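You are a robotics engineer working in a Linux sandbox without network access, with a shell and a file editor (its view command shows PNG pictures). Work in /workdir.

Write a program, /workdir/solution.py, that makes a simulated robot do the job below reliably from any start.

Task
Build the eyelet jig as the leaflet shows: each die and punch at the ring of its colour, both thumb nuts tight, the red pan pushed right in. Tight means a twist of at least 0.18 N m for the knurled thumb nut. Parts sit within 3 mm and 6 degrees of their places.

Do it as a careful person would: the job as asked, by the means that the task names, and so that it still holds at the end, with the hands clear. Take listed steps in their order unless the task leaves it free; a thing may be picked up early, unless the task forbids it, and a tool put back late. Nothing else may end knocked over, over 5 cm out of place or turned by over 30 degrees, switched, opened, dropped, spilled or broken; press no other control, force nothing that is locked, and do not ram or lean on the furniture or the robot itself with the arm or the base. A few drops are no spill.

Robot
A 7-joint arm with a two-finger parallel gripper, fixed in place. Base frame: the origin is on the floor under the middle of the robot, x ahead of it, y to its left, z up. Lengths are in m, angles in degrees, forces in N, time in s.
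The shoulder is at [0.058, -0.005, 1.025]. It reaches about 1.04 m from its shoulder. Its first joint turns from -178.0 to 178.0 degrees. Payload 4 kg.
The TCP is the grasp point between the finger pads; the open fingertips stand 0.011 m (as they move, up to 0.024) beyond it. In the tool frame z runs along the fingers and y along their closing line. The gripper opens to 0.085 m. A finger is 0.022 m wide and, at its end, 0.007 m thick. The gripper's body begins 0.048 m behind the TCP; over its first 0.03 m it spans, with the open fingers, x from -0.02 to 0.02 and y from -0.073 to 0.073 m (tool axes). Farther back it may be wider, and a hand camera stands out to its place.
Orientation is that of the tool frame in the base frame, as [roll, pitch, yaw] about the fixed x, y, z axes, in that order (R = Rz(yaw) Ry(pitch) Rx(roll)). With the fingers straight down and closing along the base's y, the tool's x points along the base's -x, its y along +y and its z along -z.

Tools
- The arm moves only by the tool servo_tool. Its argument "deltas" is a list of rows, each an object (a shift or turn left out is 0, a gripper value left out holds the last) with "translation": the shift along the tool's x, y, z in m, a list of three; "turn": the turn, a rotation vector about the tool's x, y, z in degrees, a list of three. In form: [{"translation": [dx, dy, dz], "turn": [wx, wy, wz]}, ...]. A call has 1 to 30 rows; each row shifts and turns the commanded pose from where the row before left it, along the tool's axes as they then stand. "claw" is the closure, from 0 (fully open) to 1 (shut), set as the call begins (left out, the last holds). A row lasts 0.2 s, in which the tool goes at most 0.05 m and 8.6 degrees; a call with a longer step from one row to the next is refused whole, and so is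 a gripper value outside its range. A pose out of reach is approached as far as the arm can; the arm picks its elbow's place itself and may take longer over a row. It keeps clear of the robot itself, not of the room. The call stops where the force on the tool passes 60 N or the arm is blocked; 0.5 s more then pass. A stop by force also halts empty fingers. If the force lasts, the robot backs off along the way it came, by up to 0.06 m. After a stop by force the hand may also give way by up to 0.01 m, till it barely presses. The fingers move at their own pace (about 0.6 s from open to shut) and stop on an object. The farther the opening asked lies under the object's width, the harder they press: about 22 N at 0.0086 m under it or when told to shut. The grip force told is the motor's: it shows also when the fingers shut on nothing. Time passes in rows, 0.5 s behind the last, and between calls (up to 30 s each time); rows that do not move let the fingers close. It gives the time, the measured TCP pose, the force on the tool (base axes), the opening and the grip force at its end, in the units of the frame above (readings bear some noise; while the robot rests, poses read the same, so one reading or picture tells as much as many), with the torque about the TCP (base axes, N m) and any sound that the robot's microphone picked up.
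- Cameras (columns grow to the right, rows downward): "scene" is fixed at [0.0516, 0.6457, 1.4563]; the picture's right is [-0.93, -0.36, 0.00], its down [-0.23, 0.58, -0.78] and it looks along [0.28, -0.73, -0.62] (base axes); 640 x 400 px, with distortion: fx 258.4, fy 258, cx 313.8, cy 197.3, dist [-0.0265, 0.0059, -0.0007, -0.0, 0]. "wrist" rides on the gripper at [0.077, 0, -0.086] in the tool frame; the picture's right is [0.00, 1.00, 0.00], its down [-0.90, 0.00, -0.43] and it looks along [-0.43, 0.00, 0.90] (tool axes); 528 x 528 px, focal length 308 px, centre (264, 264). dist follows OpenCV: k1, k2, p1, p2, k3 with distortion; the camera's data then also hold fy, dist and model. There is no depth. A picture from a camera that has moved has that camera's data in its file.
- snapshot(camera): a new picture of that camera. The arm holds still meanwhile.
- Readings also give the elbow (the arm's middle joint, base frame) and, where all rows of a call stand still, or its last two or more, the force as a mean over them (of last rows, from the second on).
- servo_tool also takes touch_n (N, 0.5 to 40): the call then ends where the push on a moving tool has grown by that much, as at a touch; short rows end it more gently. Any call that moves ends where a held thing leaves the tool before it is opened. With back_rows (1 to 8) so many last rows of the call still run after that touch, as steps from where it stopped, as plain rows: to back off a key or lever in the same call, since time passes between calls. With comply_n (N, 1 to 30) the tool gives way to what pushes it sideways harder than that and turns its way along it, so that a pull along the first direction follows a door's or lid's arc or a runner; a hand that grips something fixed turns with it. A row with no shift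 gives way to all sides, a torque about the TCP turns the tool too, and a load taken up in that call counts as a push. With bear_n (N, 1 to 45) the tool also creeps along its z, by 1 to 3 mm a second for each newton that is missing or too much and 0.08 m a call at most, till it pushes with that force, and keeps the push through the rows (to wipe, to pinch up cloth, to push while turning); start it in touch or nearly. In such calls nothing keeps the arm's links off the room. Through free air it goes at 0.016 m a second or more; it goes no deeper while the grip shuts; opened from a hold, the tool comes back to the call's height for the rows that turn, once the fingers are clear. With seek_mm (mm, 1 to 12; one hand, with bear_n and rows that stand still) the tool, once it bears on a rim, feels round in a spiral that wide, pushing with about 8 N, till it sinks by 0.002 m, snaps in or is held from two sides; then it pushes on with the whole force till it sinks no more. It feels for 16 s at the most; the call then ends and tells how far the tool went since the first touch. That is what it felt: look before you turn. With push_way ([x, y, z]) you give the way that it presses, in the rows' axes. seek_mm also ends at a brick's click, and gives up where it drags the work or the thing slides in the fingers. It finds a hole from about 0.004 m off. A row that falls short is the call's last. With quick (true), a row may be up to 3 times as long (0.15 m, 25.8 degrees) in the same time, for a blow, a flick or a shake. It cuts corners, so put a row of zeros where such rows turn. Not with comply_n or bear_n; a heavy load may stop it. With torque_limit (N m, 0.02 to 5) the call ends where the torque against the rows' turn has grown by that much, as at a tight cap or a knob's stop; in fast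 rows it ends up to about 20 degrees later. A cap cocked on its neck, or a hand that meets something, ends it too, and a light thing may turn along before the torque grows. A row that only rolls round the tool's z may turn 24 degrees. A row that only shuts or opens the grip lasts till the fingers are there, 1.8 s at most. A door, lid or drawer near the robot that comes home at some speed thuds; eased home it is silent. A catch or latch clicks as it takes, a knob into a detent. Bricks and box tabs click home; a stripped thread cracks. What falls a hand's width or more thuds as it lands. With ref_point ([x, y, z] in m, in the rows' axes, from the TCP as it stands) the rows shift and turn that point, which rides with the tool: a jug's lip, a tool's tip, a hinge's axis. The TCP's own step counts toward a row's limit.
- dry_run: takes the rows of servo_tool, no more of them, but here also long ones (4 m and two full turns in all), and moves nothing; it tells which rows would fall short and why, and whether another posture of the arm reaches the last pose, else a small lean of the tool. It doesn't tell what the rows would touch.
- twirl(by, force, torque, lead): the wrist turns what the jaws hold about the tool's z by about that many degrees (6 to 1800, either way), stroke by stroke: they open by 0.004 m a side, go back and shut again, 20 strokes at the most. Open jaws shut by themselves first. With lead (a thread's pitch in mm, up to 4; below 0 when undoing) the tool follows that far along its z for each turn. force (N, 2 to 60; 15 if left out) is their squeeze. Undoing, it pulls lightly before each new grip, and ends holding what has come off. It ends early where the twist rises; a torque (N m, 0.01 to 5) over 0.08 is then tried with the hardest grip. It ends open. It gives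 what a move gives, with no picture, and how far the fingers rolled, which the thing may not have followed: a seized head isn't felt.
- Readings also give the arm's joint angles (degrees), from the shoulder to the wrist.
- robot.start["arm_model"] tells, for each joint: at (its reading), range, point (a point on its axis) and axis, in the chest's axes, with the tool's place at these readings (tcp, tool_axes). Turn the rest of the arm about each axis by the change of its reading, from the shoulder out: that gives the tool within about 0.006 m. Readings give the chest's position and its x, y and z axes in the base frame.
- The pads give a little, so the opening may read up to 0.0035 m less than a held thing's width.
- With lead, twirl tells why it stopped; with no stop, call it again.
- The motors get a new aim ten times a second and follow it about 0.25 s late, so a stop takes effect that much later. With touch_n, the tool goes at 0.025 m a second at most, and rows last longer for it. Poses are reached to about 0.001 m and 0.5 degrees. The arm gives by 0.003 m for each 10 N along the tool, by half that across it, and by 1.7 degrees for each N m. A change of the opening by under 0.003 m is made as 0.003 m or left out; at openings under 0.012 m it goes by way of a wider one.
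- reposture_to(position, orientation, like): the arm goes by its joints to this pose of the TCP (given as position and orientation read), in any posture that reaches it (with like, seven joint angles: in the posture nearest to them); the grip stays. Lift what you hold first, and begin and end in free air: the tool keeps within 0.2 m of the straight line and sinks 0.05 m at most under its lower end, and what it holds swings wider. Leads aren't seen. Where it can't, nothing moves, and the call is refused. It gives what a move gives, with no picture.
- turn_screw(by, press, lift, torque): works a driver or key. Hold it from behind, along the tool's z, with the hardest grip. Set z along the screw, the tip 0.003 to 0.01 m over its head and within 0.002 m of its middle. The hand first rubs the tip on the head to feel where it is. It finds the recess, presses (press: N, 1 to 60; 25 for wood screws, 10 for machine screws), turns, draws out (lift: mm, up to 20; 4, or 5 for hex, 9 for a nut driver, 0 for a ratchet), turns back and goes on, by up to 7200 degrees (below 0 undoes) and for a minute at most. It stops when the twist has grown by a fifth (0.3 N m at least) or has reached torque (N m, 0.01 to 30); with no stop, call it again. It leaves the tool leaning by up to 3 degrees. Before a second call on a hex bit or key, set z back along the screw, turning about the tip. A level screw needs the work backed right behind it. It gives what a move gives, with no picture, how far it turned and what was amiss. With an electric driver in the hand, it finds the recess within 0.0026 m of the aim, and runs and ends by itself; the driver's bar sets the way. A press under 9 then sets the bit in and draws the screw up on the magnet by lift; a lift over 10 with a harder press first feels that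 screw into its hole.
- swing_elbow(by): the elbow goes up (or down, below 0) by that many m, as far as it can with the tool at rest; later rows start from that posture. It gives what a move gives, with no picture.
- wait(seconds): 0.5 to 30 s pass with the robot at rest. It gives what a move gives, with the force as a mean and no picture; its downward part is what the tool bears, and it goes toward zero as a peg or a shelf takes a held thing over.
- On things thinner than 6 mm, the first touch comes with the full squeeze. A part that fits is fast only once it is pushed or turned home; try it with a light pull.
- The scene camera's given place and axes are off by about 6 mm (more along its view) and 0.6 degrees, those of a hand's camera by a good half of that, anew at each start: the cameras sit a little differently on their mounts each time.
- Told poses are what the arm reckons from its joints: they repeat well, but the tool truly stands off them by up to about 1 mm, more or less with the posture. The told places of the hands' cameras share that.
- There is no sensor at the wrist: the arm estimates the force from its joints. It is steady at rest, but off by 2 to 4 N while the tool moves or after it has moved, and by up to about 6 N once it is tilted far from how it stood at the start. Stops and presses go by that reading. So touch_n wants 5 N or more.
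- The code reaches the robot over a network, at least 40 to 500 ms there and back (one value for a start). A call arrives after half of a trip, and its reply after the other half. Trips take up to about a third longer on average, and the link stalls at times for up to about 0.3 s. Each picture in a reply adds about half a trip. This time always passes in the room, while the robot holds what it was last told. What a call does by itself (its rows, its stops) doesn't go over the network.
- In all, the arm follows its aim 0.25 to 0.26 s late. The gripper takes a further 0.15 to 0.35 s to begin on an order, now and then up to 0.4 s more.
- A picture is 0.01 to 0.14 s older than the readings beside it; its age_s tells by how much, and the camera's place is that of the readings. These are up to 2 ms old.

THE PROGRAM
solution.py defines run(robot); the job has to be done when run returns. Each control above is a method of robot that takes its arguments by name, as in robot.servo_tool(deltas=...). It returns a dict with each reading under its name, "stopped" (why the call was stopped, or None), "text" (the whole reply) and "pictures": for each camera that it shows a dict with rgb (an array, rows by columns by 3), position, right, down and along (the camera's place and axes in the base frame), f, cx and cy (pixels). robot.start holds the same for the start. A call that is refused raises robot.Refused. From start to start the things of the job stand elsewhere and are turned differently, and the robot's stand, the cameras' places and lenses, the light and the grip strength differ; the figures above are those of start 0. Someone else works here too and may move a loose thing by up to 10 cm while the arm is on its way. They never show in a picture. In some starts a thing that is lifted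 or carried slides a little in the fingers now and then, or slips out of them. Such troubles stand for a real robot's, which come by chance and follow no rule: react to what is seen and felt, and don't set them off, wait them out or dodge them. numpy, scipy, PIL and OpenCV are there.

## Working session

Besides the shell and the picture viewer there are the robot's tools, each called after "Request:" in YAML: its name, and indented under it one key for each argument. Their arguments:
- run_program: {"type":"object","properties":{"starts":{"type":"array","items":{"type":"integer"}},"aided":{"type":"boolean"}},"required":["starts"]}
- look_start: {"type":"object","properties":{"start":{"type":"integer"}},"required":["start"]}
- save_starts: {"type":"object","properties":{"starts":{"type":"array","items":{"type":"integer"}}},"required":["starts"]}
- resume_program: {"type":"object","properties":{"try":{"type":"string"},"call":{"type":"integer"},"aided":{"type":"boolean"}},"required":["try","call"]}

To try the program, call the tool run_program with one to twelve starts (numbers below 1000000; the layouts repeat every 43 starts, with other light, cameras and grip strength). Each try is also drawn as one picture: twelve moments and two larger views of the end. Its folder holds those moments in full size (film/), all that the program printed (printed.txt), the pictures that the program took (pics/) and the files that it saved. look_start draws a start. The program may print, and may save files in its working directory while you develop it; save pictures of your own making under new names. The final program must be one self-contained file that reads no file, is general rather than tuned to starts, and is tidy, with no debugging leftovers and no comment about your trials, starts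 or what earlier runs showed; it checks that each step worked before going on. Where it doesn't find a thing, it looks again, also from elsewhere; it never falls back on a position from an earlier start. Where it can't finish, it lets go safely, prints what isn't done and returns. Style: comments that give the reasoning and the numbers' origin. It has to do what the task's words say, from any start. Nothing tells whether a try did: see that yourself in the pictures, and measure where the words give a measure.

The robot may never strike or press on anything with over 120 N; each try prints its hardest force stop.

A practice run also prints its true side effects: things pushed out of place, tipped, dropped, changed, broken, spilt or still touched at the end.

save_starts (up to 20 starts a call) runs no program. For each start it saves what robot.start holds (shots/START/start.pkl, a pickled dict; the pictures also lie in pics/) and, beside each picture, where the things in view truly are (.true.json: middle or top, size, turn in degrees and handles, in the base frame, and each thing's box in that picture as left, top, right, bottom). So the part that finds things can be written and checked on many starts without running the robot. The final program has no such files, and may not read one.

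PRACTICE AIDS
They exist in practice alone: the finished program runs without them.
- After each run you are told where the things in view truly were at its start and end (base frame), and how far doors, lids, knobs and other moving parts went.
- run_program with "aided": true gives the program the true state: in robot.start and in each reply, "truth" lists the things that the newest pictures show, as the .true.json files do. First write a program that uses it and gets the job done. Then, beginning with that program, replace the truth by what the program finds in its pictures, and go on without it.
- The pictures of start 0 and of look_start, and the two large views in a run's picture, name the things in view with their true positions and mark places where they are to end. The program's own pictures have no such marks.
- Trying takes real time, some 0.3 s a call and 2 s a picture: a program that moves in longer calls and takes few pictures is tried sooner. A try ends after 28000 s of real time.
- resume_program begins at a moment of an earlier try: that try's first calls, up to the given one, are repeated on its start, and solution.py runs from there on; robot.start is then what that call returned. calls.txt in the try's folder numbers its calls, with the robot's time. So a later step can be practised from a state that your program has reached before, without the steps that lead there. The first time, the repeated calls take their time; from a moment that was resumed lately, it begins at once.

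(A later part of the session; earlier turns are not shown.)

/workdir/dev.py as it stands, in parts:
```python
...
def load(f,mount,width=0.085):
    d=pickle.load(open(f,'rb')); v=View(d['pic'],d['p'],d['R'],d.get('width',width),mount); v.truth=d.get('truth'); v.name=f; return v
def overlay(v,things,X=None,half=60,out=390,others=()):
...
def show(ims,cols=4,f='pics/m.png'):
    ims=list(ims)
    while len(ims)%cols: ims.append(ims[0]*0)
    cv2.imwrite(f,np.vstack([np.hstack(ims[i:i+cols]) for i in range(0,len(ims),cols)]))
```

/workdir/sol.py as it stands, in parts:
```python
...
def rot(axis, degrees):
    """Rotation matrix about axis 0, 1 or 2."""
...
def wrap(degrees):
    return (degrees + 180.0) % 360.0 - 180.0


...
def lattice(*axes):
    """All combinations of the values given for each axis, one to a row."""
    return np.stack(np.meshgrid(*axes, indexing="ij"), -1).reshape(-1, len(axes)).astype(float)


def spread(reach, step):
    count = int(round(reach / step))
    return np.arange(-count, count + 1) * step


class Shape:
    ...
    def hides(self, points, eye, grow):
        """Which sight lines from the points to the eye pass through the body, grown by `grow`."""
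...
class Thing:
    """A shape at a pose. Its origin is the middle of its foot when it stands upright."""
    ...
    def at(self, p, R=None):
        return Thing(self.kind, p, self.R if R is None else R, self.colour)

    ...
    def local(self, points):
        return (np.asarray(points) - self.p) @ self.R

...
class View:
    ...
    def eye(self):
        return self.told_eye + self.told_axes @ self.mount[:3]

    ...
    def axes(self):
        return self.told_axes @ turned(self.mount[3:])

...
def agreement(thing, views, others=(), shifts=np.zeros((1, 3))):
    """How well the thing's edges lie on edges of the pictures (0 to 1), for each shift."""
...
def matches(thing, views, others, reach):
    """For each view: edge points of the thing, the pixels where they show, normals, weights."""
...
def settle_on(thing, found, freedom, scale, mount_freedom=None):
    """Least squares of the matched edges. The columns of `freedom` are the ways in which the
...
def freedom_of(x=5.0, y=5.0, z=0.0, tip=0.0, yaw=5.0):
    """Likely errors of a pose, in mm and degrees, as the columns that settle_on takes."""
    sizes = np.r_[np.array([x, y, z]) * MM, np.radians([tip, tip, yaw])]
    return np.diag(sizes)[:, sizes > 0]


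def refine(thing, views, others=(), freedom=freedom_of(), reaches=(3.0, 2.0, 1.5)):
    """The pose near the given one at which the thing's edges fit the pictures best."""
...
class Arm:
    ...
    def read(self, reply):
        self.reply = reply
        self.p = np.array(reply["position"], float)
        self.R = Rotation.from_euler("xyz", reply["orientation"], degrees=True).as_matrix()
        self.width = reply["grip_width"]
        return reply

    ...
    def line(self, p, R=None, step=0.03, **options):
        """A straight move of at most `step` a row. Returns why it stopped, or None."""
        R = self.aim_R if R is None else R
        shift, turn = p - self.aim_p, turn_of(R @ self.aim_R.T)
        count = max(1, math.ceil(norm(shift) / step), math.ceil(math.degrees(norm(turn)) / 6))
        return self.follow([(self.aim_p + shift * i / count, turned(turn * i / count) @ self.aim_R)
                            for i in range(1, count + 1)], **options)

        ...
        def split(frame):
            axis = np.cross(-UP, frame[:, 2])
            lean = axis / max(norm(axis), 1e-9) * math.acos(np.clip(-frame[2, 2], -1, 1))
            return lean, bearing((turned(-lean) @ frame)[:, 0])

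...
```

```bash
cd /workdir && cat src/c_view.py src/e_arm.py
```

```text
# ---------------------------------------------------------------------------
# Pictures, and fitting shapes to their edges
# ---------------------------------------------------------------------------

def sample(image, pixels):
    """Bilinear look-up at an (n, m, 2) array of pixels."""
    return cv2.remap(image, pixels.astype(np.float32), None, cv2.INTER_LINEAR,
                     borderMode=cv2.BORDER_CONSTANT)


class View:
    """A wrist picture. `mount` is the camera's error on its bracket, shared by all views:
    a shift (m) and a turn (rad) in the camera's own axes."""

    def __init__(self, picture, tool_p, tool_R, width, mount):
        self.rgb = picture["rgb"]
        self.told_eye = np.array(picture["position"], float)
        self.told_axes = np.array([picture["right"], picture["down"], picture["along"]], float).T
        self.focal = np.array([picture["f"], picture.get("fy", picture["f"])])
        self.centre = np.array([picture["cx"], picture["cy"]]) - 0.5
        self.radial = picture.get("dist", (0.0, 0.0))[:2]
        self.tool_p, self.tool_R, self.mount = tool_p, tool_R, mount
        # The logarithm makes an edge as strong in shadow as in light; the offset tames grain.
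        self.log = cv2.GaussianBlur(np.log(self.rgb.astype(np.float32) + 25), (0, 0), 0.8)
        self.clear = self._clear_of_fingers(width)
        self._grain = None

    @property
    def eye(self):
        return self.told_eye + self.told_axes @ self.mount[:3]

    @property
    def axes(self):
        return self.told_axes @ turned(self.mount[3:])

    def project(self, points):
        seen = (points - self.eye) @ self.axes
        flat = seen[..., :2] / np.maximum(seen[..., 2:], 0.01)
        if any(self.radial):
            r2 = np.minimum((flat ** 2).sum(-1, keepdims=True), 2.0)
            flat = flat * (1 + self.radial[0] * r2 + self.radial[1] * r2 ** 2)
        return flat * self.focal + self.centre

    def _clear_of_fingers(self, width):
        clear = np.zeros(self.rgb.shape[:2], np.float32)
        clear[4:-4, 4:-4] = 1
        # Until the mount is known, the fingers may stand some millimetres off in the picture.
        margin = np.array([-1.0, 1.0]) * (1.0 if self.mount.any() else 5.0)
        for box in np.reshape(finger_boxes(width), (-1, 3, 2)):
            corners = lattice(*(box + margin)) * MM @ self.tool_R.T + self.tool_p
            cv2.fillConvexPoly(clear, cv2.convexHull(self.project(corners).astype(np.int32)), 0)
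        return clear

    @property
    def grain(self):
        """Edge direction at each pixel as (cos 2a, sin 2a) of its normal; zero where flat."""
        if self._grain is None:
            dx = cv2.Sobel(self.log, -1, 1, 0, scale=0.125)
            dy = cv2.Sobel(self.log, -1, 0, 1, scale=0.125)
            xx, yy, xy = (dx * dx).sum(2), (dy * dy).sum(2), (dx * dy).sum(2)
            self._grain = np.dstack([xx - yy, 2 * xy]) / (xx + yy + EDGE ** 2)[..., None]
        return self._grain

    def outline(self, thing, others=()):
        """The thing's edge points in sight (its own frame) and their normals in the picture."""
        eye = self.eye
        points, tangents = thing.shape.edges(thing.local(eye))
        shown = ~thing.shape.hides(points, thing.local(eye), -0.25 * MM)
        points, tangents = points[shown], tangents[shown]
        placed = thing.world(points)
        pixels = self.project(placed)
        along = self.project(thing.world(points + tangents * MM)) - pixels
        length = np.linalg.norm(along, axis=1)
        shown = (sample(self.clear, pixels[None])[0] > 0.99) & (length > 0.3 * length.max())
        ray = thing.middle - eye
        for other in others:
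            aside = norm(np.cross(other.middle - eye, ray)) / norm(ray)
            if other is not thing and aside < other.shape.radius + thing.shape.radius:
                shown &= ~other.shape.hides(other.local(placed), other.local(eye), -0.25 * MM)
        normals = along[shown, ::-1] * (1, -1) / length[shown, None]
        return points[shown], normals

    def find_edges(self, pixels, normals, reach):
        """The strongest edge within `reach` pixels along each normal: its offset and weight."""
        steps = spread(reach + 1, 0.5)
        profile = sample(self.log, pixels[:, None] + normals[:, None] * steps[:, None])
        slope = np.linalg.norm(profile[:, 2:] - profile[:, :-2], axis=2)
        inner, steps = slope[:, 1:-1], steps[2:-2]
        peaks = (inner >= slope[:, :-2]) & (inner >= slope[:, 2:])
        best = (peaks * inner * np.exp(-0.7 * (steps / reach) ** 2)).argmax(1)
        rows = np.arange(len(best))
        left, top, right = slope[rows, best], slope[rows, best + 1], slope[rows, best + 2]
        offset = steps[best] + 0.25 * (right - left) / np.maximum(2 * top - left - right, 1e-6)
        weight = peaks[rows, best] * top ** 2 / (top ** 2 + (2 * EDGE) ** 2)
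        return np.clip(offset, -reach - 1, reach + 1), weight


EDGE = 0.035  # slope of log brightness per pixel that counts as half an edge; grain is a third


def agreement(thing, views, others=(), shifts=np.zeros((1, 3))):
    """How well the thing's edges lie on edges of the pictures (0 to 1), for each shift."""
    total, count = np.zeros(len(shifts)), 0
    for view in views:
        points, normals = view.outline(thing, others)
        if len(points) > 5:
            grain = sample(view.grain, view.project(thing.world(points) + shifts[:, None]))
            total += grain[..., 0] @ (normals[:, 0] ** 2 - normals[:, 1] ** 2)
            total += grain[..., 1] @ (2 * normals[:, 0] * normals[:, 1])
            count += len(points)
    return total / (count + 10)


def matches(thing, views, others, reach):
    """For each view: edge points of the thing, the pixels where they show, normals, weights."""
    found = []
    for view in views:
        points, normals = view.outline(thing, others)
        if len(points) > 5:
            pixels = view.project(thing.world(points))
            offset, weight = view.find_edges(pixels, normals, reach)
            found.append((view, points, pixels + normals * offset[:, None], normals, weight))
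    return found


def moved(thing, change):
    """The thing shifted by change[:3] and turned about its middle by change[3:]."""
    R = turned(change[3:6]) @ thing.R
    return thing.at(thing.middle + change[:3] - R @ thing.shape.middle, R)


def settle_on(thing, found, freedom, scale, mount_freedom=None):
    """Least squares of the matched edges. The columns of `freedom` are the ways in which the
    pose may change, each as long as that change is likely to be; so for the camera's mount."""
    mount = found[0][0].mount
    start, count = mount.copy(), freedom.shape[1]
    weight = np.concatenate([match[4] for match in found])

    def misses(x):
        if mount_freedom is not None:
            mount[:] = start + mount_freedom @ x[count:]
        trial = moved(thing, freedom @ x[:count])
        return np.concatenate([((view.project(trial.world(points)) - pixels) * normals).sum(1)
                               for view, points, pixels, normals, _ in found])

    x = np.zeros(count + (0 if mount_freedom is None else mount_freedom.shape[1]))
    miss = misses(x)
    slope = np.array([(misses(x + 0.01 * unit) - miss) / 0.01 for unit in np.eye(len(x))]).T
    for width in (3 * scale, 2 * scale, scale, scale):
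        # Cauchy weights drop edges that belong to something else.
        w = weight / (1 + (miss / width) ** 2)
        x -= np.linalg.solve(slope.T @ (slope * w[:, None]) + np.eye(len(x)),
                             slope.T @ (w * miss) + x)
        miss = misses(x)
    return moved(thing, freedom @ x[:count])


def freedom_of(x=5.0, y=5.0, z=0.0, tip=0.0, yaw=5.0):
    """Likely errors of a pose, in mm and degrees, as the columns that settle_on takes."""
    sizes = np.r_[np.array([x, y, z]) * MM, np.radians([tip, tip, yaw])]
    return np.diag(sizes)[:, sizes > 0]


def refine(thing, views, others=(), freedom=freedom_of(), reaches=(3.0, 2.0, 1.5)):
    """The pose near the given one at which the thing's edges fit the pictures best."""
    others = [other for other in others if other is not thing]
    for reach in reaches:
        found = matches(thing, views, others, reach)
        if found:
            thing = settle_on(thing, found, freedom, reach / 3)
    return thing


# ---------------------------------------------------------------------------
# The arm
# ---------------------------------------------------------------------------

class Setback(Exception):
    """A step went otherwise than planned; the bench has to be looked at afresh."""


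class Arm:
    """Moves in the base frame. `aim_p`, `aim_R` is the commanded pose, `p`, `R` the measured."""

    def __init__(self, robot):
        self.robot = robot
        start, model = robot.start, robot.start["arm_model"]
        points = np.array(model["point"] + [model["tcp"]]) @ np.array(start["chest axes"])
        self.shoulder = points[1] + start["chest position"]
        self.upper, self.fore = norm(points[3] - points[1]), norm(points[5] - points[3])
        self.hand = norm(points[7] - points[5])
        self.limits = np.array(model["range"], float)
        self.mount = np.zeros(6)
        self.read(start)
        self.aim_p, self.aim_R = self.p, self.R

    def read(self, reply):
        self.reply = reply
        self.p = np.array(reply["position"], float)
        self.R = Rotation.from_euler("xyz", reply["orientation"], degrees=True).as_matrix()
        self.width = reply["grip_width"]
        return reply

    def azimuth(self, p):
        return bearing(p - self.shoulder)

    def joints(self, p, R):
        """Joint angles with the elbow straight up, or None; the small link offsets are left out."""
        wrist = p - R[:, 2] * self.hand - self.shoulder
        span, a, b = norm(wrist), self.upper, self.fore
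        if not abs(a - b) < span < a + b:
            return None
        q1 = bearing(wrist)
        q2 = math.degrees(math.acos(wrist[2] / span)
                          - math.acos((a * a + span * span - b * b) / (2 * a * span)))
        q4 = 180 - math.degrees(math.acos((a * a + b * b - span * span) / (2 * a * b)))
        m = (rot(2, q1) @ rot(1, q2 + q4)).T @ R @ rot(2, 180)
        q5, q7 = -bearing(m[:, 2]), -math.degrees(math.atan2(m[2, 1], -m[2, 0]))
        return np.array([q1, q2, 0.0, q4, q5, math.degrees(math.acos(min(m[2, 2], 1.0))), q7])

    def strain(self, p, R):
        """0 for an easy pose, growing toward the joints' ends; inf where it can't be used.

        A straight elbow (joint 4) and a straight wrist (joint 6) are singular, and joint 7 needs
        room for the elbow's wandering.
        """
        q = self.joints(p, R)
        if q is None:
            return np.inf
        room = np.array([q[3] - 13, self.limits[3, 1] - 4 - q[3], 130 - abs(q[4]), q[5] - 10,
                         self.limits[5, 1] - 5 - q[5], self.limits[6, 1] - 12 - abs(q[6])])
        return np.inf if room.min() < 0 else float((np.maximum(1 - room / 20, 0) ** 2).sum())

    def follow(self, poses, **options):
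        """Servos through the poses, a row each. Returns why it stopped, or None."""
        for first in range(0, len(poses), 30):
            rows, p, R = [], self.aim_p, self.aim_R
            for next_p, next_R in poses[first:first + 30]:
                rows.append({"translation": (R.T @ (next_p - p)).tolist(),
                             "turn": np.degrees(turn_of(R.T @ next_R)).tolist()})
                p, R = next_p, next_R
            reply = self.read(self.robot.servo_tool(deltas=rows, **options))
            stop = reply["stopped"] or ("out of reach" if "out of reach" in reply["text"] else None)
            if stop or "comply_n" in options or "bear_n" in options:
                self.aim_p, self.aim_R = self.p, self.R
            else:
                self.aim_p, self.aim_R = p, R
            if stop:
                return stop
        return None

    def line(self, p, R=None, step=0.03, **options):
        """A straight move of at most `step` a row. Returns why it stopped, or None."""
        R = self.aim_R if R is None else R
        shift, turn = p - self.aim_p, turn_of(R @ self.aim_R.T)
        count = max(1, math.ceil(norm(shift) / step), math.ceil(math.degrees(norm(turn)) / 6))
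        return self.follow([(self.aim_p + shift * i / count, turned(turn * i / count) @ self.aim_R)
                            for i in range(1, count + 1)], **options)

    def trim(self):
        """Takes out what the joints' friction leaves between the aim and the measured pose."""
        for _ in range(3):
            shift, turn = self.aim_p - self.p, turn_of(self.R.T @ self.aim_R)
            if norm(shift[:2]) < 0.4 * MM and abs(shift[2]) < 0.7 * MM and norm(turn) < 0.006:
                return
            if norm(shift) > 6 * MM or norm(turn) > 0.06:
                raise Setback("the arm does not reach its aim")
            self.read(self.robot.servo_tool(deltas=[{
                "translation": (self.R.T @ shift * 0.8).tolist(),
                "turn": (np.degrees(turn) * 0.8).tolist()}]))

    def sweep(self, p, R, start=None):
        """Poses from the aim to (p, R), turning the way round that joint 7 allows; or None."""
        def split(frame):
            axis = np.cross(-UP, frame[:, 2])
            lean = axis / max(norm(axis), 1e-9) * math.acos(np.clip(-frame[2, 2], -1, 1))
            return lean, bearing((turned(-lean) @ frame)[:, 0])

        p0, R0 = start or (self.aim_p, self.aim_R)
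        (lean0, heading0), (lean1, heading1) = split(R0), split(R)
        short = wrap(heading1 - heading0)
        for swing in (short, short - math.copysign(360, short)):
            turn = abs(swing) + math.degrees(norm(lean1 - lean0))
            # Easing in and out peaks at pi/2 times the mean step: 44 mm and 8 degrees a row.
            count = max(2, math.ceil(norm(p - p0) / 0.028), math.ceil(turn / 5))
            shares = (1 - np.cos(np.arange(count + 1) * np.pi / count)) / 2
            poses = [(p0 + (p - p0) * s, turned(lean0 + (lean1 - lean0) * s)
                      @ tool_frame(heading0 + swing * s)) for s in shares]
            angles = [self.joints(*pose) for pose in poses]
            if all(q is not None for q in angles):
                angles = np.array(angles)
                inside = (angles > self.limits[:, 0]) & (angles < self.limits[:, 1])
                if inside.all() and np.abs(np.diff(angles, axis=0)).max() < 40:
                    return poses[1:]
        return None

    def repose(self, p, R):
        """Goes by the joints to the pose, with the elbow up."""
        self.read(self.robot.reposture_to(
            position=p.tolist(), like=self.joints(p, R).tolist(),
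            orientation=Rotation.from_matrix(R).as_euler("xyz", degrees=True).tolist()))
        self.aim_p, self.aim_R = p, R

    def grip(self, width):
        claw = float(np.clip(1 - width / OPEN, 0, 1))
        self.read(self.robot.servo_tool(deltas=[{}], claw=claw))
        return self.width

    def look(self):
        picture = self.robot.snapshot(camera="wrist")["pictures"]["wrist"]
        return View(picture, self.p, self.R, self.width, self.mount)

    def gaze(self, target, swing, distance, lean=0.0, shift=(0.0, 0.0)):
        """A pose `distance` from the target that has it in view. The camera is `swing` degrees
        round from the far side; the hand leans toward the robot at least by `lean`."""
        azimuth = self.azimuth(target)
        for lean in np.arange(lean, 56, 5):
            R = rot(2, azimuth) @ rot(1, -lean) @ tool_frame(swing)
            p = target + R @ (shift[0], shift[1], -distance)
            if self.strain(p, R) < 0.6:
                return p, R
        return None
```

```bash
cd /workdir && cat x_data.py dev.py t1.py tab.py
```

```text
import pickle
def run(robot):
    a=Arm(robot); n=[]
    def snap(tag):
        o=robot.snapshot(camera='wrist'); n.extend(o['truth'])
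        pickle.dump(dict(pic=o['pictures']['wrist'],truth=o.get('truth'),p=a.p,R=a.R,width=a.width),open(f'{tag}.pkl','wb'))
    def go(pose):
        path=a.sweep(*pose)
        if path is None: print('no sweep'); a.repose(*pose); return
        st=a.follow(path); q=a.reply['joint angles']
        pass
        if abs(q[2])>20: a.repose(*pose)
    a.line(np.r_[a.p[:2],1.08])
    sw=math.copysign(90,a.reply['joint angles'][6])
    a.repose(np.r_[(a.shoulder+level(10)*0.47)[:2],1.08],tool_frame(10+sw)); snap('W0')
    B=[t for t in n+robot.start['truth'] if t['name']=='eyelet jig base'][0]
    c=np.array(B['centre'])+rot(2,B['yaw'])@[0,.0125,0]; c[2]=.776
    if abs(a.azimuth(c)-10)>25: go((np.r_[(a.shoulder+level(50)*0.47)[:2],1.08],tool_frame(50+sw))); snap('W1')
    s=np.sign(sw)
    for i,(swing,shift) in enumerate(((135,(-.03,.05)),(45,(0,-.04)),(-45,(-.03,.05)),(-135,(0,-.04)))):
        go(a.gaze(c,s*swing,0.14,shift=shift)); snap(f'C{i}')
    az=a.azimuth(c); top=c-[0,0,.036]
    for j,(swing,out,lean,ts) in enumerate(((-s*90,0.04,0,(-.26,-.13,0,.13,.26)),(s*90,-0.08,15,(.26,.13,0,-.13,-.26)))):
        for i,t in enumerate(ts):
            go(a.gaze(top+rot(2,az)@[out,t,0],swing,0.23,lean)); snap(f'S{j}{i}')
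    R=tool_frame(B['yaw']+(0 if abs(wrap(B['yaw']-az))<150 else 180)); p=c+[0,0,.024]-level(az)*0.02
    go((p+[0,0,.07],R)); a.grip(0); a.line(p+[0,0,.01]); a.line(p-[0,0,.008],step=.002,touch_n=6)
    pickle.dump(a.p,open('touch.pk','wb')); a.line(p+[0,0,.07])
import pickle,numpy as np,cv2,glob,json,os
import sol as S
from sol import *
np.set_printoptions(precision=2,suppress=True,linewidth=170)
def load(f,mount,width=0.085):
    d=pickle.load(open(f,'rb')); v=View(d['pic'],d['p'],d['R'],d.get('width',width),mount); v.truth=d.get('truth'); v.name=f; return v
def overlay(v,things,X=None,half=60,out=390,others=()):
    if X is None: c=v.centre; half=264
    else: c=v.project(np.array(X))
    s=out/(2*half); M=np.array([[s,0,out/2-c[0]*s],[0,s,out/2-c[1]*s]])
    im=cv2.warpAffine((v.rgb*(0.6+0.4*v.clear[...,None])).astype('u1')[:,:,::-1],M,(out,out),flags=cv2.INTER_CUBIC)
    im=(255*(im/255.)**0.75).astype('u1')
    for t in things:
        p,n=v.outline(t,list(things)+list(others))
        if len(p):
            for u in v.project(t.world(p))@M[:,:2].T+M[:,2]: cv2.circle(im,tuple(np.round(u*16).astype(int)),14 if s>1.5 else 8,(255,0,255),-1,cv2.LINE_AA,4)
    return im
def show(ims,cols=4,f='pics/m.png'):
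    ims=list(ims)
    while len(ims)%cols: ims.append(ims[0]*0)
    cv2.imwrite(f,np.vstack([np.hstack(ims[i:i+cols]) for i in range(0,len(ims),cols)]))
from dev import *
mount=np.zeros(6); D='runs/009_start1/'
V=[load(D+f'C{i}.pkl',mount) for i in range(8)]
b=Thing('base',[.5725,.2,.7407],rot(2,-90))
found=[]
for v in V:
    sh=lattice(spread(.008,.001),spread(.008,.001),[0]); a=agreement(b,[v],shifts=sh)
    t=refine(b.at(b.p+sh[a.argmax()]),[v]); print((t.p-b.p)*1000,round(t.yaw,2),a.max().round(2),agreement(t,[v]))
    found+=matches(t,[v],[],1.5)
MF=np.diag([.004]*3+[.006]*3)
b=settle_on(b,found,freedom_of(),1.0,MF); print(b.p*1000,b.yaw,mount[:3]*1000,np.degrees(mount[3:]))
for r in (2,1.5):
    b=settle_on(b,matches(b,V,[],r),freedom_of(),r/3,MF); print(b.p*1000,b.yaw,mount[:3]*1000,np.degrees(mount[3:]))
for v in V:
    t=refine(b,[v],freedom=freedom_of(z=3)); print((t.p-b.p)*1000,round(t.yaw,2),agreement(t,[v]))
np.save('mount1.npy',mount)
V=[load(D+f'C{i}.pkl',mount) for i in range(4)]
show([overlay(v,[b],b.middle,170,520) for v in V[:2]]+[overlay(V[2],[b],out=520)],3)
import json,pickle,glob,sys
for s in range(int(sys.argv[1]),int(sys.argv[2])):
    try: d=pickle.load(open(f'shots/{s}/start.pkl','rb'))
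    except: continue
    T={}
    seen=set()
    for c in('scene','wrist'):
        for t in json.load(open(f'shots/{s}/pics/000_{c}.true.json'))['things']:
            k=(t['name'],tuple(t['centre']))
            if k in seen: continue
            seen.add(k); T.setdefault(t['name'],[]).append(t)
    print(s,d['position'],d['orientation'],d['joint angles'], 'sc',d['pictures']['scene']['position'], d['pictures']['wrist']['f'])
    out=''
    for n,l in T.items():
        if 'tension' in n: continue
        for t in l: out+=f" {n.split()[0][:3]}{n.split()[-1][:3]}({t['centre'][0]:.3f},{t['centre'][1]:.3f},{t['centre'][2]:.3f},{t['yaw']:.0f},t{t['tilt']})"
    print('   ',out)
```

```bash
cd /workdir && ls runs runs/012_start45 runs/012_start45/* | head -80; cat > t3.py <<'EOF'
from dev import *
import sys
D=sys.argv[1]; m=np.zeros(6)
fs=[D+'/W0.pkl']+sorted(glob.glob(D+'/C?.pkl'))[:1]+sorted(glob.glob(D+'/S??.pkl'))
show([overlay(load(f,m),[],out=400) for f in fs],4)
EOF
python t3.py runs/012_start45
```

```text
runs/012_start45/C0.pkl
runs/012_start45/C1.pkl
runs/012_start45/C2.pkl
runs/012_start45/C3.pkl
runs/012_start45/S00.pkl
runs/012_start45/S01.pkl
runs/012_start45/S02.pkl
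runs/012_start45/S03.pkl
runs/012_start45/S04.pkl
runs/012_start45/S10.pkl
runs/012_start45/S11.pkl
runs/012_start45/S12.pkl
runs/012_start45/S13.pkl
runs/012_start45/S14.pkl
runs/012_start45/W0.pkl
runs/012_start45/calls.txt
runs/012_start45/film.png
runs/012_start45/printed.txt
runs/012_start45/solution.py
runs/012_start45/touch.pk

runs:
002_start1
005_start1
006_start24
007_start1
008_start1
009_start1
010_start43
010_start69
010_start79
011_start43
011_start69
011_start79
012_start45
012_start47
012_start48
012_start55
012_start56
012_start64
012_start67
012_start68
012_start71
012_start81
012_start83
012_start85

runs/012_start45:
C0.pkl
C1.pkl
C2.pkl
C3.pkl
S00.pkl
S01.pkl
S02.pkl
S03.pkl
S04.pkl
S10.pkl
S11.pkl
S12.pkl
S13.pkl
S14.pkl
W0.pkl
calls.txt
film
film.png
pics
printed.txt
solution.py
touch.pk

runs/012_start45/film:
00_0s.png
01_5s.png
02_13s.png
03_20s.png
04_26s.png
05_32s.png
06_46s.png
07_51s.png
```

View /workdir/pics/m.png

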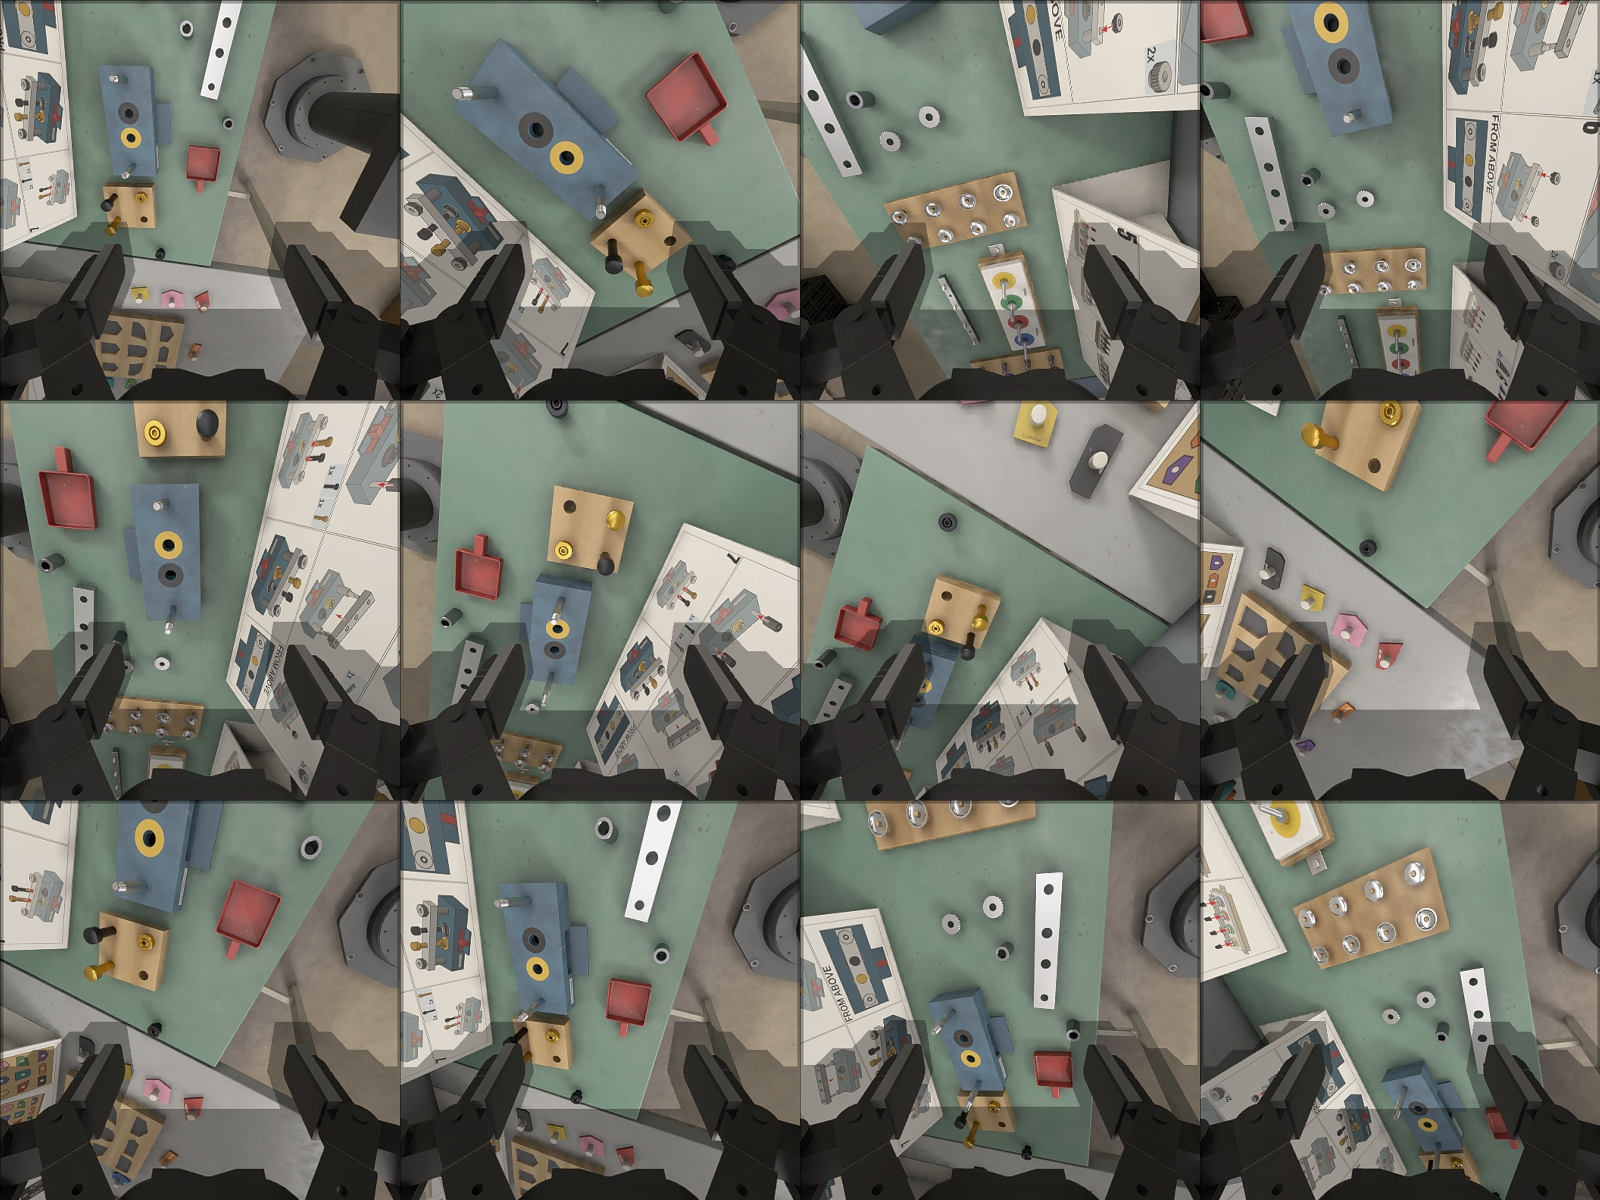

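View /workdir/start0/pics/000_scene.png

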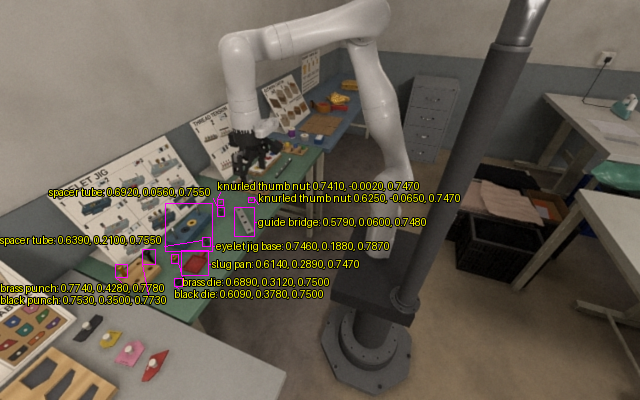

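```bash
cd /workdir && cat > t3.py <<'EOF'
from dev import *
import sys
m=np.zeros(6)
Ds=sorted(glob.glob('runs/01[12]_start*'),key=lambda s:int(s.split('start')[1]))
ims=[]
for D in Ds:
    v=load(D+'/'+sys.argv[1]+'.pkl',m); im=cv2.resize(v.rgb[:,:,::-1],(380,380),interpolation=cv2.INTER_AREA); cv2.putText(im,D.split('start')[1]+'/%d'%(int(D.split('start')[1])%43),(150,370),0,0.7,(0,255,255),2); ims.append(im)
show(ims,5)
EOF
python t3.py W0
```

```text
(no output)
```

View /workdir/pics/m.png

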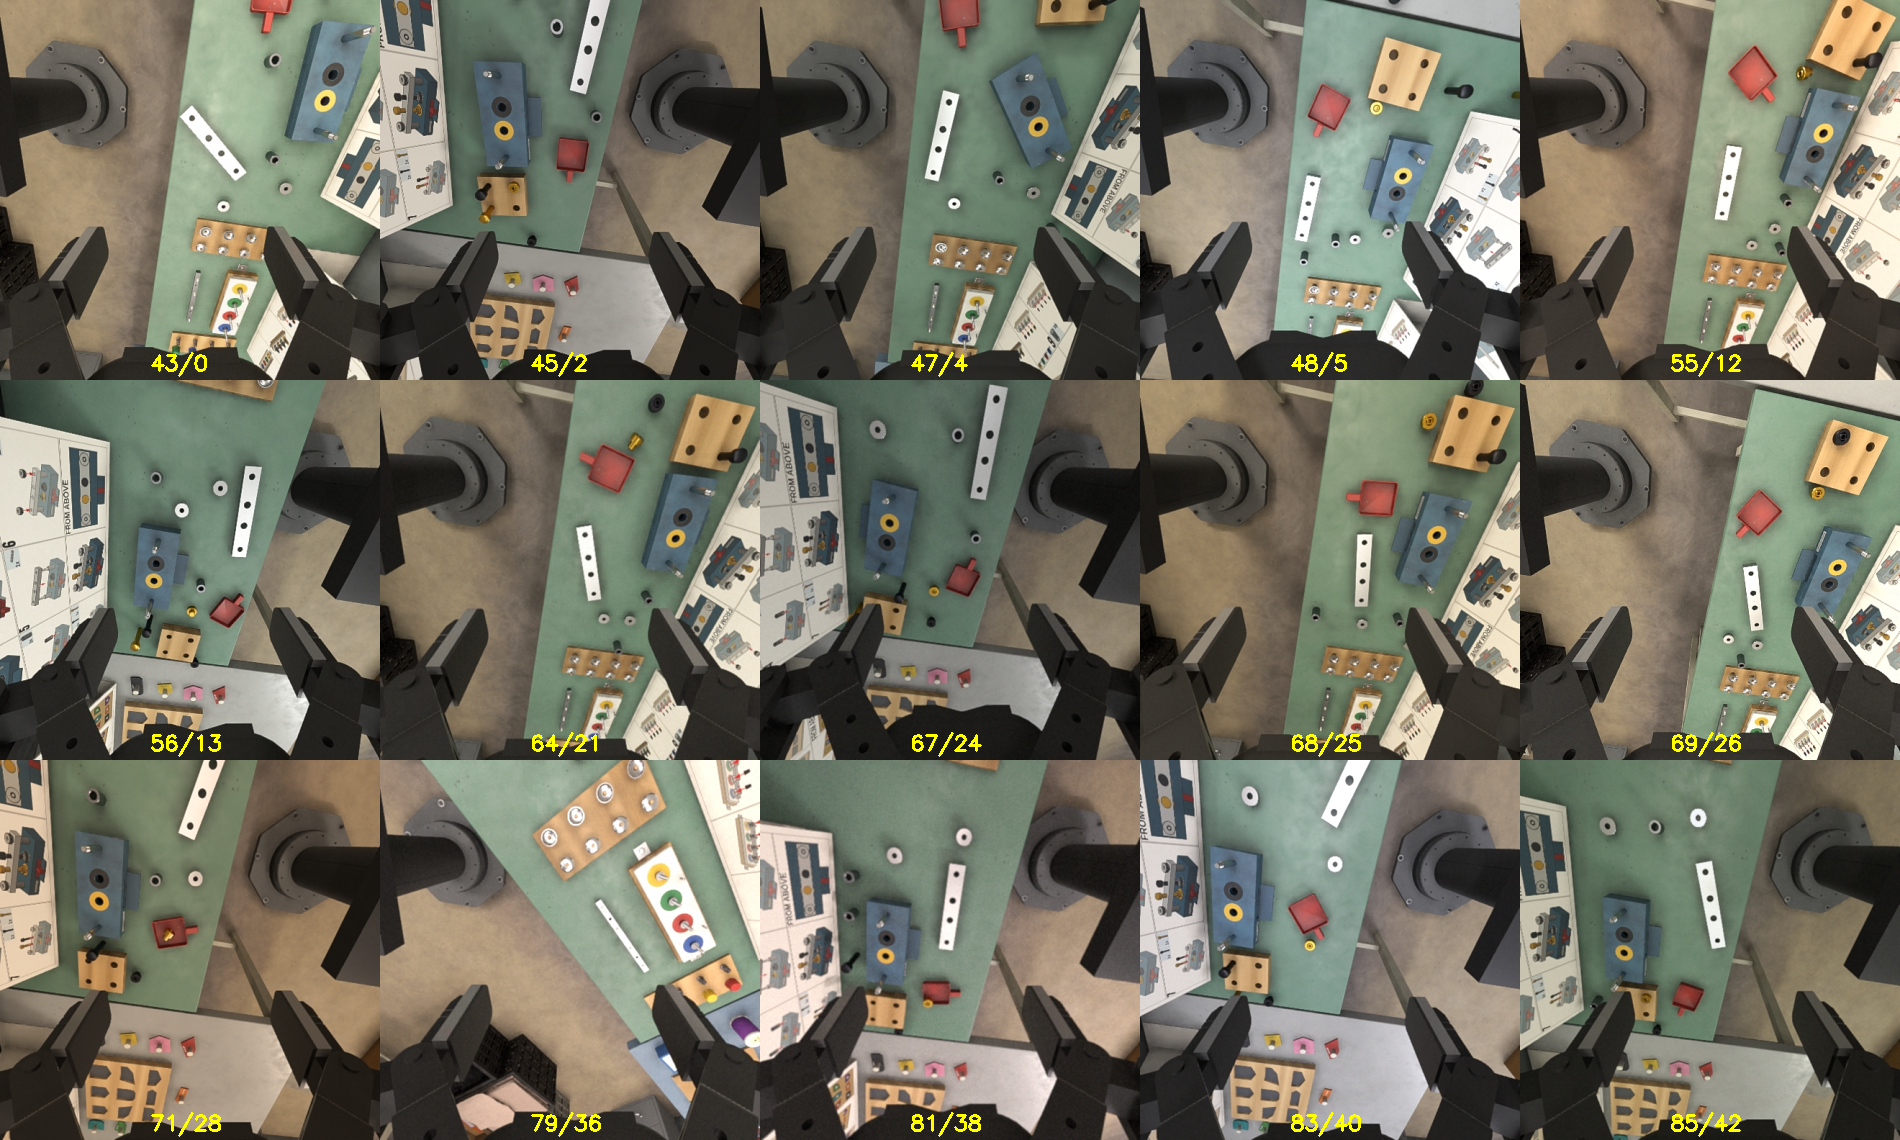

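```bash
cd /workdir && cat > t4.py <<'EOF'
from dev import *
Ds=sorted(glob.glob('runs/01[12]_start*'),key=lambda s:int(s.split('start')[1]))
D=Ds[4]; T={}
for f in sorted(glob.glob(D+'/*.pkl')):
    for t in pickle.load(open(f,'rb'))['truth']: T[(t['name'],tuple(t['centre']))]=t
for t in T.values():
    if 'tension' not in t['name']: print(t)
print(open(D+'/calls.txt').read()[-600:])
EOF
python t4.py
```

```text
{'name': 'eyelet jig base', 'centre': [0.71, 0.1, 0.787], 'size': [0.17, 0.1, 0.094], 'yaw': -90.0, 'tilt': 0, 'foot_top_z': [0.74, 0.834]}
{'name': 'slug pan', 'centre': [0.591, 0.18, 0.747], 'size': [0.058, 0.087, 0.015], 'yaw': 53.0, 'tilt': 0, 'foot_top_z': [0.74, 0.755]}
{'name': 'brass die', 'centre': [0.667, 0.205, 0.75], 'size': [0.022, 0.021, 0.021], 'yaw': -46.0, 'tilt': 68, 'foot_top_z': [0.732, 0.768]}
{'name': 'brass punch', 'centre': [0.823, 0.335, 0.773], 'size': [0.02, 0.02, 0.066], 'yaw': 94.0, 'tilt': 0, 'foot_top_z': [0.74, 0.806]}
{'name': 'black die', 'centre': [0.618, 0.324, 0.75], 'size': [0.022, 0.021, 0.021], 'yaw': 128.0, 'tilt': 0, 'foot_top_z': [0.74, 0.761]}
{'name': 'black punch', 'centre': [0.737, 0.231, 0.778], 'size': [0.02, 0.02, 0.066], 'yaw': -99.0, 'tilt': 0, 'foot_top_z': [0.745, 0.811]}
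{'name': 'guide bridge', 'centre': [0.582, -0.017, 0.748], 'size': [0.164, 0.028, 0.016], 'yaw': -87.0, 'tilt': 0, 'foot_top_z': [0.74, 0.756]}
{'name': 'spacer tube', 'centre': [0.74, -0.155, 0.755], 'size': [0.019, 0.018, 0.03], 'yaw': 158.0, 'tilt': 0, 'foot_top_z': [0.74, 0.77]}
{'name': 'spacer tube', 'centre': [0.711, -0.028, 0.755], 'size': [0.019, 0.018, 0.03], 'yaw': 148.0, 'tilt': 0, 'foot_top_z': [0.74, 0.77]}
{'name': 'knurled thumb nut', 'centre': [0.711, -0.104, 0.747], 'size': [0.026, 0.025, 0.014], 'yaw': 97.0, 'tilt': 0, 'foot_top_z': [0.74, 0.754]}
{'name': 'knurled thumb nut', 'centre': [0.672, -0.158, 0.747], 'size': [0.026, 0.025, 0.014], 'yaw': -121.0, 'tilt': 0, 'foot_top_z': [0.74, 0.754]}
{'name': 'eyelet jig leaflet', 'centre': [0.87, 0.062, 0.88], 'size': [0.42, 0.165, 0.279], 'yaw': -90.0, 'tilt': 0, 'foot_top_z': [0.74, 1.019]}
{'name': 'punch block', 'centre': [0.715, 0.26, 0.752], 'size': [0.088, 0.092, 0.024], 'yaw': -99.0, 'tilt': 0, 'foot_top_z': [0.74, 0.764]}
{'name': 'cuff template', 'centre': [0.737, 0.48, 0.752], 'size': [0.072, 0.032, 0.024], 'yaw': -82.0, 'tilt': 0, 'foot_top_z': [0.74, 0.764]}
{'name': 'small pocket template', 'centre': [0.657, 0.48, 0.752], 'size': [0.04, 0.044, 0.024], 'yaw': -165.0, 'tilt': 0, 'foot_top_z': [0.74, 0.764]}
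{'name': 'large pocket template', 'centre': [0.577, 0.48, 0.752], 'size': [0.054, 0.058, 0.024], 'yaw': 10.0, 'tilt': 0, 'foot_top_z': [0.74, 0.764]}
{'name': 'red collar template', 'centre': [0.496, 0.479, 0.752], 'size': [0.068, 0.04, 0.024], 'yaw': -65.0, 'tilt': 0, 'foot_top_z': [0.74, 0.764]}
{'name': 'disc peg board', 'centre': [0.677, -0.255, 0.753], 'size': [0.092, 0.2, 0.026], 'yaw': -90.0, 'tilt': 0, 'foot_top_z': [0.74, 0.766]}
apshot
13 30.5 s servo_tool
14 30.7 s snapshot
15 32.7 s servo_tool
16 33.0 s snapshot
17 34.9 s servo_tool
18 35.1 s snapshot
19 37.0 s servo_tool
20 37.2 s snapshot
21 39.1 s servo_tool
22 39.4 s snapshot
23 46.4 s servo_tool
24 48.7 s servo_tool
25 51.2 s reposture_to
26 51.4 s snapshot
27 53.3 s servo_tool
28 53.5 s snapshot
29 55.6 s servo_tool
30 55.8 s snapshot
31 57.7 s servo_tool
32 57.9 s snapshot
33 59.9 s servo_tool
34 60.2 s snapshot
35 67.1 s servo_tool
36 69.1 s servo_tool
37 72.1 s reposture_to
38 73.9 s servo_tool
39 75.3 s servo_tool
40 78.1 s servo_tool
41 79.5 s servo_tool
```

```bash
cd /workdir && cat >> dev.py <<'EOF'
KINDS={'eyelet jig base':('base',None),'slug pan':('pan',None),'brass die':('die','brass'),'black die':('die','black'),'brass punch':('punch','brass'),'black punch':('punch','black'),
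       'guide bridge':('bridge',None),'spacer tube':('spacer',None),'knurled thumb nut':('nut',None),'punch block':('block',None)}
def from_truth(t):
    k,c=KINDS[t['name']]; R=rot(2,t['yaw'])@rot(0,t['tilt']); th=Thing(k,[0,0,0],R,c)
    return th.at(np.array(t['centre'])-R@th.shape.middle)
def dataset():
    return sorted(glob.glob('runs/01[12]_start*'),key=lambda s:int(s.split('start')[1]))
def truth_of(D):
    T={}
    for f in sorted(glob.glob(D+'/*.pkl')):
        for t in pickle.load(open(f,'rb'))['truth']: T[(t['name'],tuple(t['centre']))]=t
    return list(T.values())
EOF
cat > t4.py <<'EOF'
from dev import *
MF=np.diag([.004]*3+[.006]*3)
out={}
for D in dataset():
    mount=np.zeros(6); T=truth_of(D); th=[from_truth(t) for t in T if t['name'] in KINDS]
    b=[t for t in th if t.kind=='base'][0]; b0=b
    b=b.at(np.r_[b.p[:2],pickle.load(open(D+'/touch.pk','rb'))[2]-.024-.036])
    V=[load(D+f'/C{i}.pkl',mount) for i in range(4)]
    found=[]
    for v in V:
        sh=lattice(spread(.008,.001),spread(.008,.001),[0]); a=agreement(b,[v],shifts=sh)
        t=refine(b.at(b.p+sh[a.argmax()]),[v]); found+=matches(t,[v],[],1.5)
    b=settle_on(b,found,freedom_of(),1.0,MF)
    V+=[load(f,mount) for f in sorted(glob.glob(D+'/S??.pkl'))]
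    for r in (3,2,1.5): b=settle_on(b,matches(b,V,[],r),freedom_of(),r/3,MF)
    print(D[9:],len(th),(b.p-b0.p)*1000,round(wrap(b.yaw-b0.yaw),2),mount[:3]*1000,np.degrees(mount[3:]),agreement(b,V))
    np.save(D+'/mount.npy',np.r_[mount,b.p[2]])
EOF
time python t4.py
```

```text
start43 12 [ 0.1  -2.08 -0.3 ] -0.38 [2.73 1.14 0.75] [ 0.02 -0.25  0.13] [0.81]
start45 12 [ 0.14  0.21 -0.3 ] -0.44 [-2.56 -2.66 -2.54] [-0.16  0.11 -0.15] [0.8]
start47 12 [ 0.77  0.31 -0.2 ] -0.51 [-2.2   1.22  2.3 ] [ 0.19 -0.1  -0.2 ] [0.8]
start48 12 [-0.38  0.72  0.  ] 0.06 [ 2.43  3.05 -3.4 ] [ 0.02 -0.22  0.23] [0.81]
start55 12 [-0.23  0.23 -0.3 ] -0.05 [-0.68  1.53 -0.4 ] [ 0.13  0.21 -0.12] [0.84]
start56 12 [-0.06 -0.18  0.1 ] 0.01 [-2.52  0.22 -1.96] [0.12 0.26 0.08] [0.77]
start64 12 [-0.89  0.06  0.1 ] 0.45 [1.56 0.17 4.76] [-0.23 -0.14  0.16] [0.8]
start67 12 [ 0.22  0.26 -0.3 ] -0.18 [-4.06  1.23 -9.17] [0.07 0.24 0.11] [0.75]
start68 12 [-0.14  0.22 -0.3 ] -0.0 [3.12 1.39 3.91] [-0.07 -0.34 -0.25] [0.8]
start69 12 [0.8  0.37 1.6 ] 0.01 [0.91 2.2  3.89] [ 0.36 -0.49 -0.21] [0.8]
start71 12 [-0.08  0.14  0.3 ] 0.03 [-0.5  -1.18  4.08] [-0.36  0.04 -0.08] [0.77]
start79 12 [-0.55 -0.65 -0.1 ] 0.07 [-0.82  2.37  4.67] [-0.12 -0.05 -0.07] [0.79]
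start81 12 [0.54 0.49 0.1 ] 0.04 [ 1.81  0.99 -0.13] [-0.13  0.25  0.26] [0.74]
start83 12 [-0.8   1.18 -0.9 ] 0.13 [ 2.04 -4.14  0.73] [ 0.05 -0.53 -0.1 ] [0.81]
start85 12 [-0.88 -0.16 -1.7 ] 0.07 [-2.5  -1.68  3.36] [-0.18  0.14  0.13] [0.78]
real	0m6.098s
user	0m5.734s
sys	0m0.283s
```

```bash
cd /workdir && cat >> dev.py <<'EOF'
def scene(D,pat='[CSW]*'):
    m=np.load(D+'/mount.npy'); mount=m[:6].copy(); T=truth_of(D)
    th=[from_truth(t) for t in T if t['name'] in KINDS]; th=[t.at(t.p+[0,0,m[6]-.74]) for t in th]
    return [load(f,mount) for f in sorted(glob.glob(D+'/'+pat+'.pkl'))],th,m[6],T
EOF
cat > t5.py <<'EOF'
from dev import *
import collections
S_=collections.defaultdict(list)
for D in dataset():
    V,th,z,T=scene(D); tabs=[]
    for v in V:
        L=v.log; g=L[...,1]-np.maximum(L[...,0],L[...,2]); m=(g>0.04)&(v.clear>0)
        if m.sum()<3000: continue
        tab=np.median(L[m],0); tabs.append(np.r_[np.exp(tab[1])-25,(tab[0]-tab[1])*100,(tab[2]-tab[1])*100])
        rel=L-tab
        lab=np.full(L.shape[:2],-1); 
        ys,xs=np.mgrid[0:528:3,0:528:3]; px=np.c_[xs.ravel(),ys.ravel()]
        rays=np.c_[(px-v.centre)/v.focal,np.ones(len(px))]@v.axes.T
        ok=(v.clear[px[:,1],px[:,0]]>0)&(rays[:,2]<-.3); px=px[ok]; rays=rays[ok]
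        P=v.eye+rays*((z-v.eye[2])/rays[:,2:])
        big=[t.shape.hides(t.local(P),t.local(v.eye),.002) for t in th]; n=np.sum(big,0)
        for t in th:
            h=t.shape.hides(t.local(P),t.local(v.eye),-.0009 if t.kind=='pan' else -.002)&(n==1)
            S_[str(t)].append(rel[px[h,1],px[h,0]])
        b=th[[t.kind for t in th].index('base')]; l=(P-b.p)@(rot(2,45 if '79' in D else 0))
        h=(n==0)&(l[:,0]>-.15)&(l[:,0]<.04)&(abs(l[:,1])<.17); S_['table'].append(rel[px[h,1],px[h,0]])
    tabs=np.array(tabs); print(D[9:],tabs.min(0),tabs.max(0))
ims=[]
for k,l in S_.items():
    a=np.vstack(l); r=a[:,0]-a[:,1]; bl=a[:,2]-a[:,1]; lum=a[:,1]
    for x,y,rx,ry in((r,bl,(-.4,1.4),(-1.2,.6)),(r,lum,(-.4,1.4),(-1.7,1.0))):
        H=np.histogram2d(y,x,180,[ry,rx])[0]; im=cv2.applyColorMap((255*np.log1p(H)/np.log1p(H.max())).astype('u1'),cv2.COLORMAP_INFERNO)[::-1].copy()
        im=cv2.resize(im,(270,270),interpolation=cv2.INTER_NEAREST)
        for g in np.arange(-2,2,.5):
            cv2.line(im,(int((g-rx[0])/(rx[1]-rx[0])*270),0),(int((g-rx[0])/(rx[1]-rx[0])*270),270),(160,160,160) if g==0 else (60,60,60)); yy=int(270-(g-ry[0])/(ry[1]-ry[0])*270); cv2.line(im,(0,yy),(270,yy),(160,160,160) if g==0 else (60,60,60))
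        cv2.putText(im,k,(5,15),0,.5,(255,255,255)); ims.append(im)
    print(k,len(a),'r',np.percentile(r,[5,25,50,75,95]),'b',np.percentile(bl,[5,25,50,75,95]),'l',np.percentile(lum,[5,25,50,75,95]))
show(ims,6)
EOF
time python t5.py
```

```text
start43 [143.74 -12.32 -16.69] [168.6   -7.89 -14.69]
start45 [100.56 -15.11 -13.3 ] [117.29 -13.63 -11.92]
start47 [101.35 -17.22 -15.07] [126.18 -15.18 -13.24]
start48 [125.26 -17.4   -9.57] [163.9  -14.56  -7.43]
start55 [142.68  -9.18 -18.04] [166.12  -6.96 -16.56]
start56 [114.73 -17.11 -13.55] [134.09 -14.64 -11.76]
start64 [114.31 -15.43 -15.98] [141.84 -12.67 -13.79]
start67 [101.53 -16.4  -11.51] [130.25 -14.41 -10.2 ]
start68 [109.05 -13.58 -19.8 ] [134.49 -11.24 -17.86]
start69 [129.02 -14.97 -16.51] [160.72 -12.47 -14.99]
start71 [103.79  -8.27 -20.57] [123.86  -6.65 -19.29]
start79 [128.32 -13.58 -13.44] [167.36  -9.67 -11.43]
start81 [113.18 -12.41 -11.99] [141.4   -9.32 -10.45]
start83 [122.62 -16.84  -8.04] [160.87 -13.93  -6.35]
start85 [103.63 -16.35 -15.98] [125.88 -12.87 -13.93]
base 324858 r [-0.05 -0.02  0.    0.03  0.25] b [-0.25  0.18  0.2   0.22  0.23] l [-0.63 -0.28 -0.18 -0.11  0.16]
pan 68368 r [0.53 0.64 0.7  0.78 0.94] b [0.01 0.05 0.07 0.08 0.09] l [-1.19 -0.73 -0.5  -0.39 -0.27]
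brass die 4037 r [0.15 0.26 0.34 0.38 0.46] b [-0.93 -0.74 -0.67 -0.56 -0.23] l [-0.69 -0.4  -0.11  0.19  0.45]
brass punch 4120 r [0.15 0.22 0.34 0.39 0.47] b [-0.87 -0.74 -0.68 -0.59 -0.36] l [-0.72 -0.57 -0.41 -0.12  0.37]
black die 2749 r [0.02 0.12 0.14 0.16 0.18] b [0.05 0.12 0.14 0.16 0.17] l [-1.42 -1.12 -0.93 -0.76 -0.49]
black punch 4032 r [-0.02  0.03  0.14  0.16  0.19] b [0.01 0.06 0.12 0.14 0.17] l [-1.43 -1.25 -1.03 -0.82 -0.51]
bridge 74042 r [-0.02  0.12  0.15  0.16  0.17] b [0.   0.09 0.11 0.12 0.16] l [-0.64  0.16  0.39  0.51  0.6 ]
spacer 11285 r [-0.04 -0.01  0.07  0.14  0.16] b [0.01 0.03 0.06 0.11 0.13] l [-1.39 -0.81 -0.63 -0.32  0.21]
nut 11287 r [0.06 0.13 0.15 0.17 0.18] b [0.03 0.08 0.09 0.11 0.15] l [-0.83 -0.02  0.24  0.43  0.58]
block 110773 r [0.28 0.31 0.33 0.34 0.37] b [-0.24 -0.21 -0.19 -0.17 -0.14] l [-0.78  0.    0.12  0.18  0.25]
table 693398 r [-0.02 -0.01  0.    0.02  0.04] b [-0.01 -0.    0.    0.01  0.02] l [-0.26 -0.06  0.02  0.07  0.13]
real	0m24.546s
user	0m24.033s
sys	0m0.178s
```

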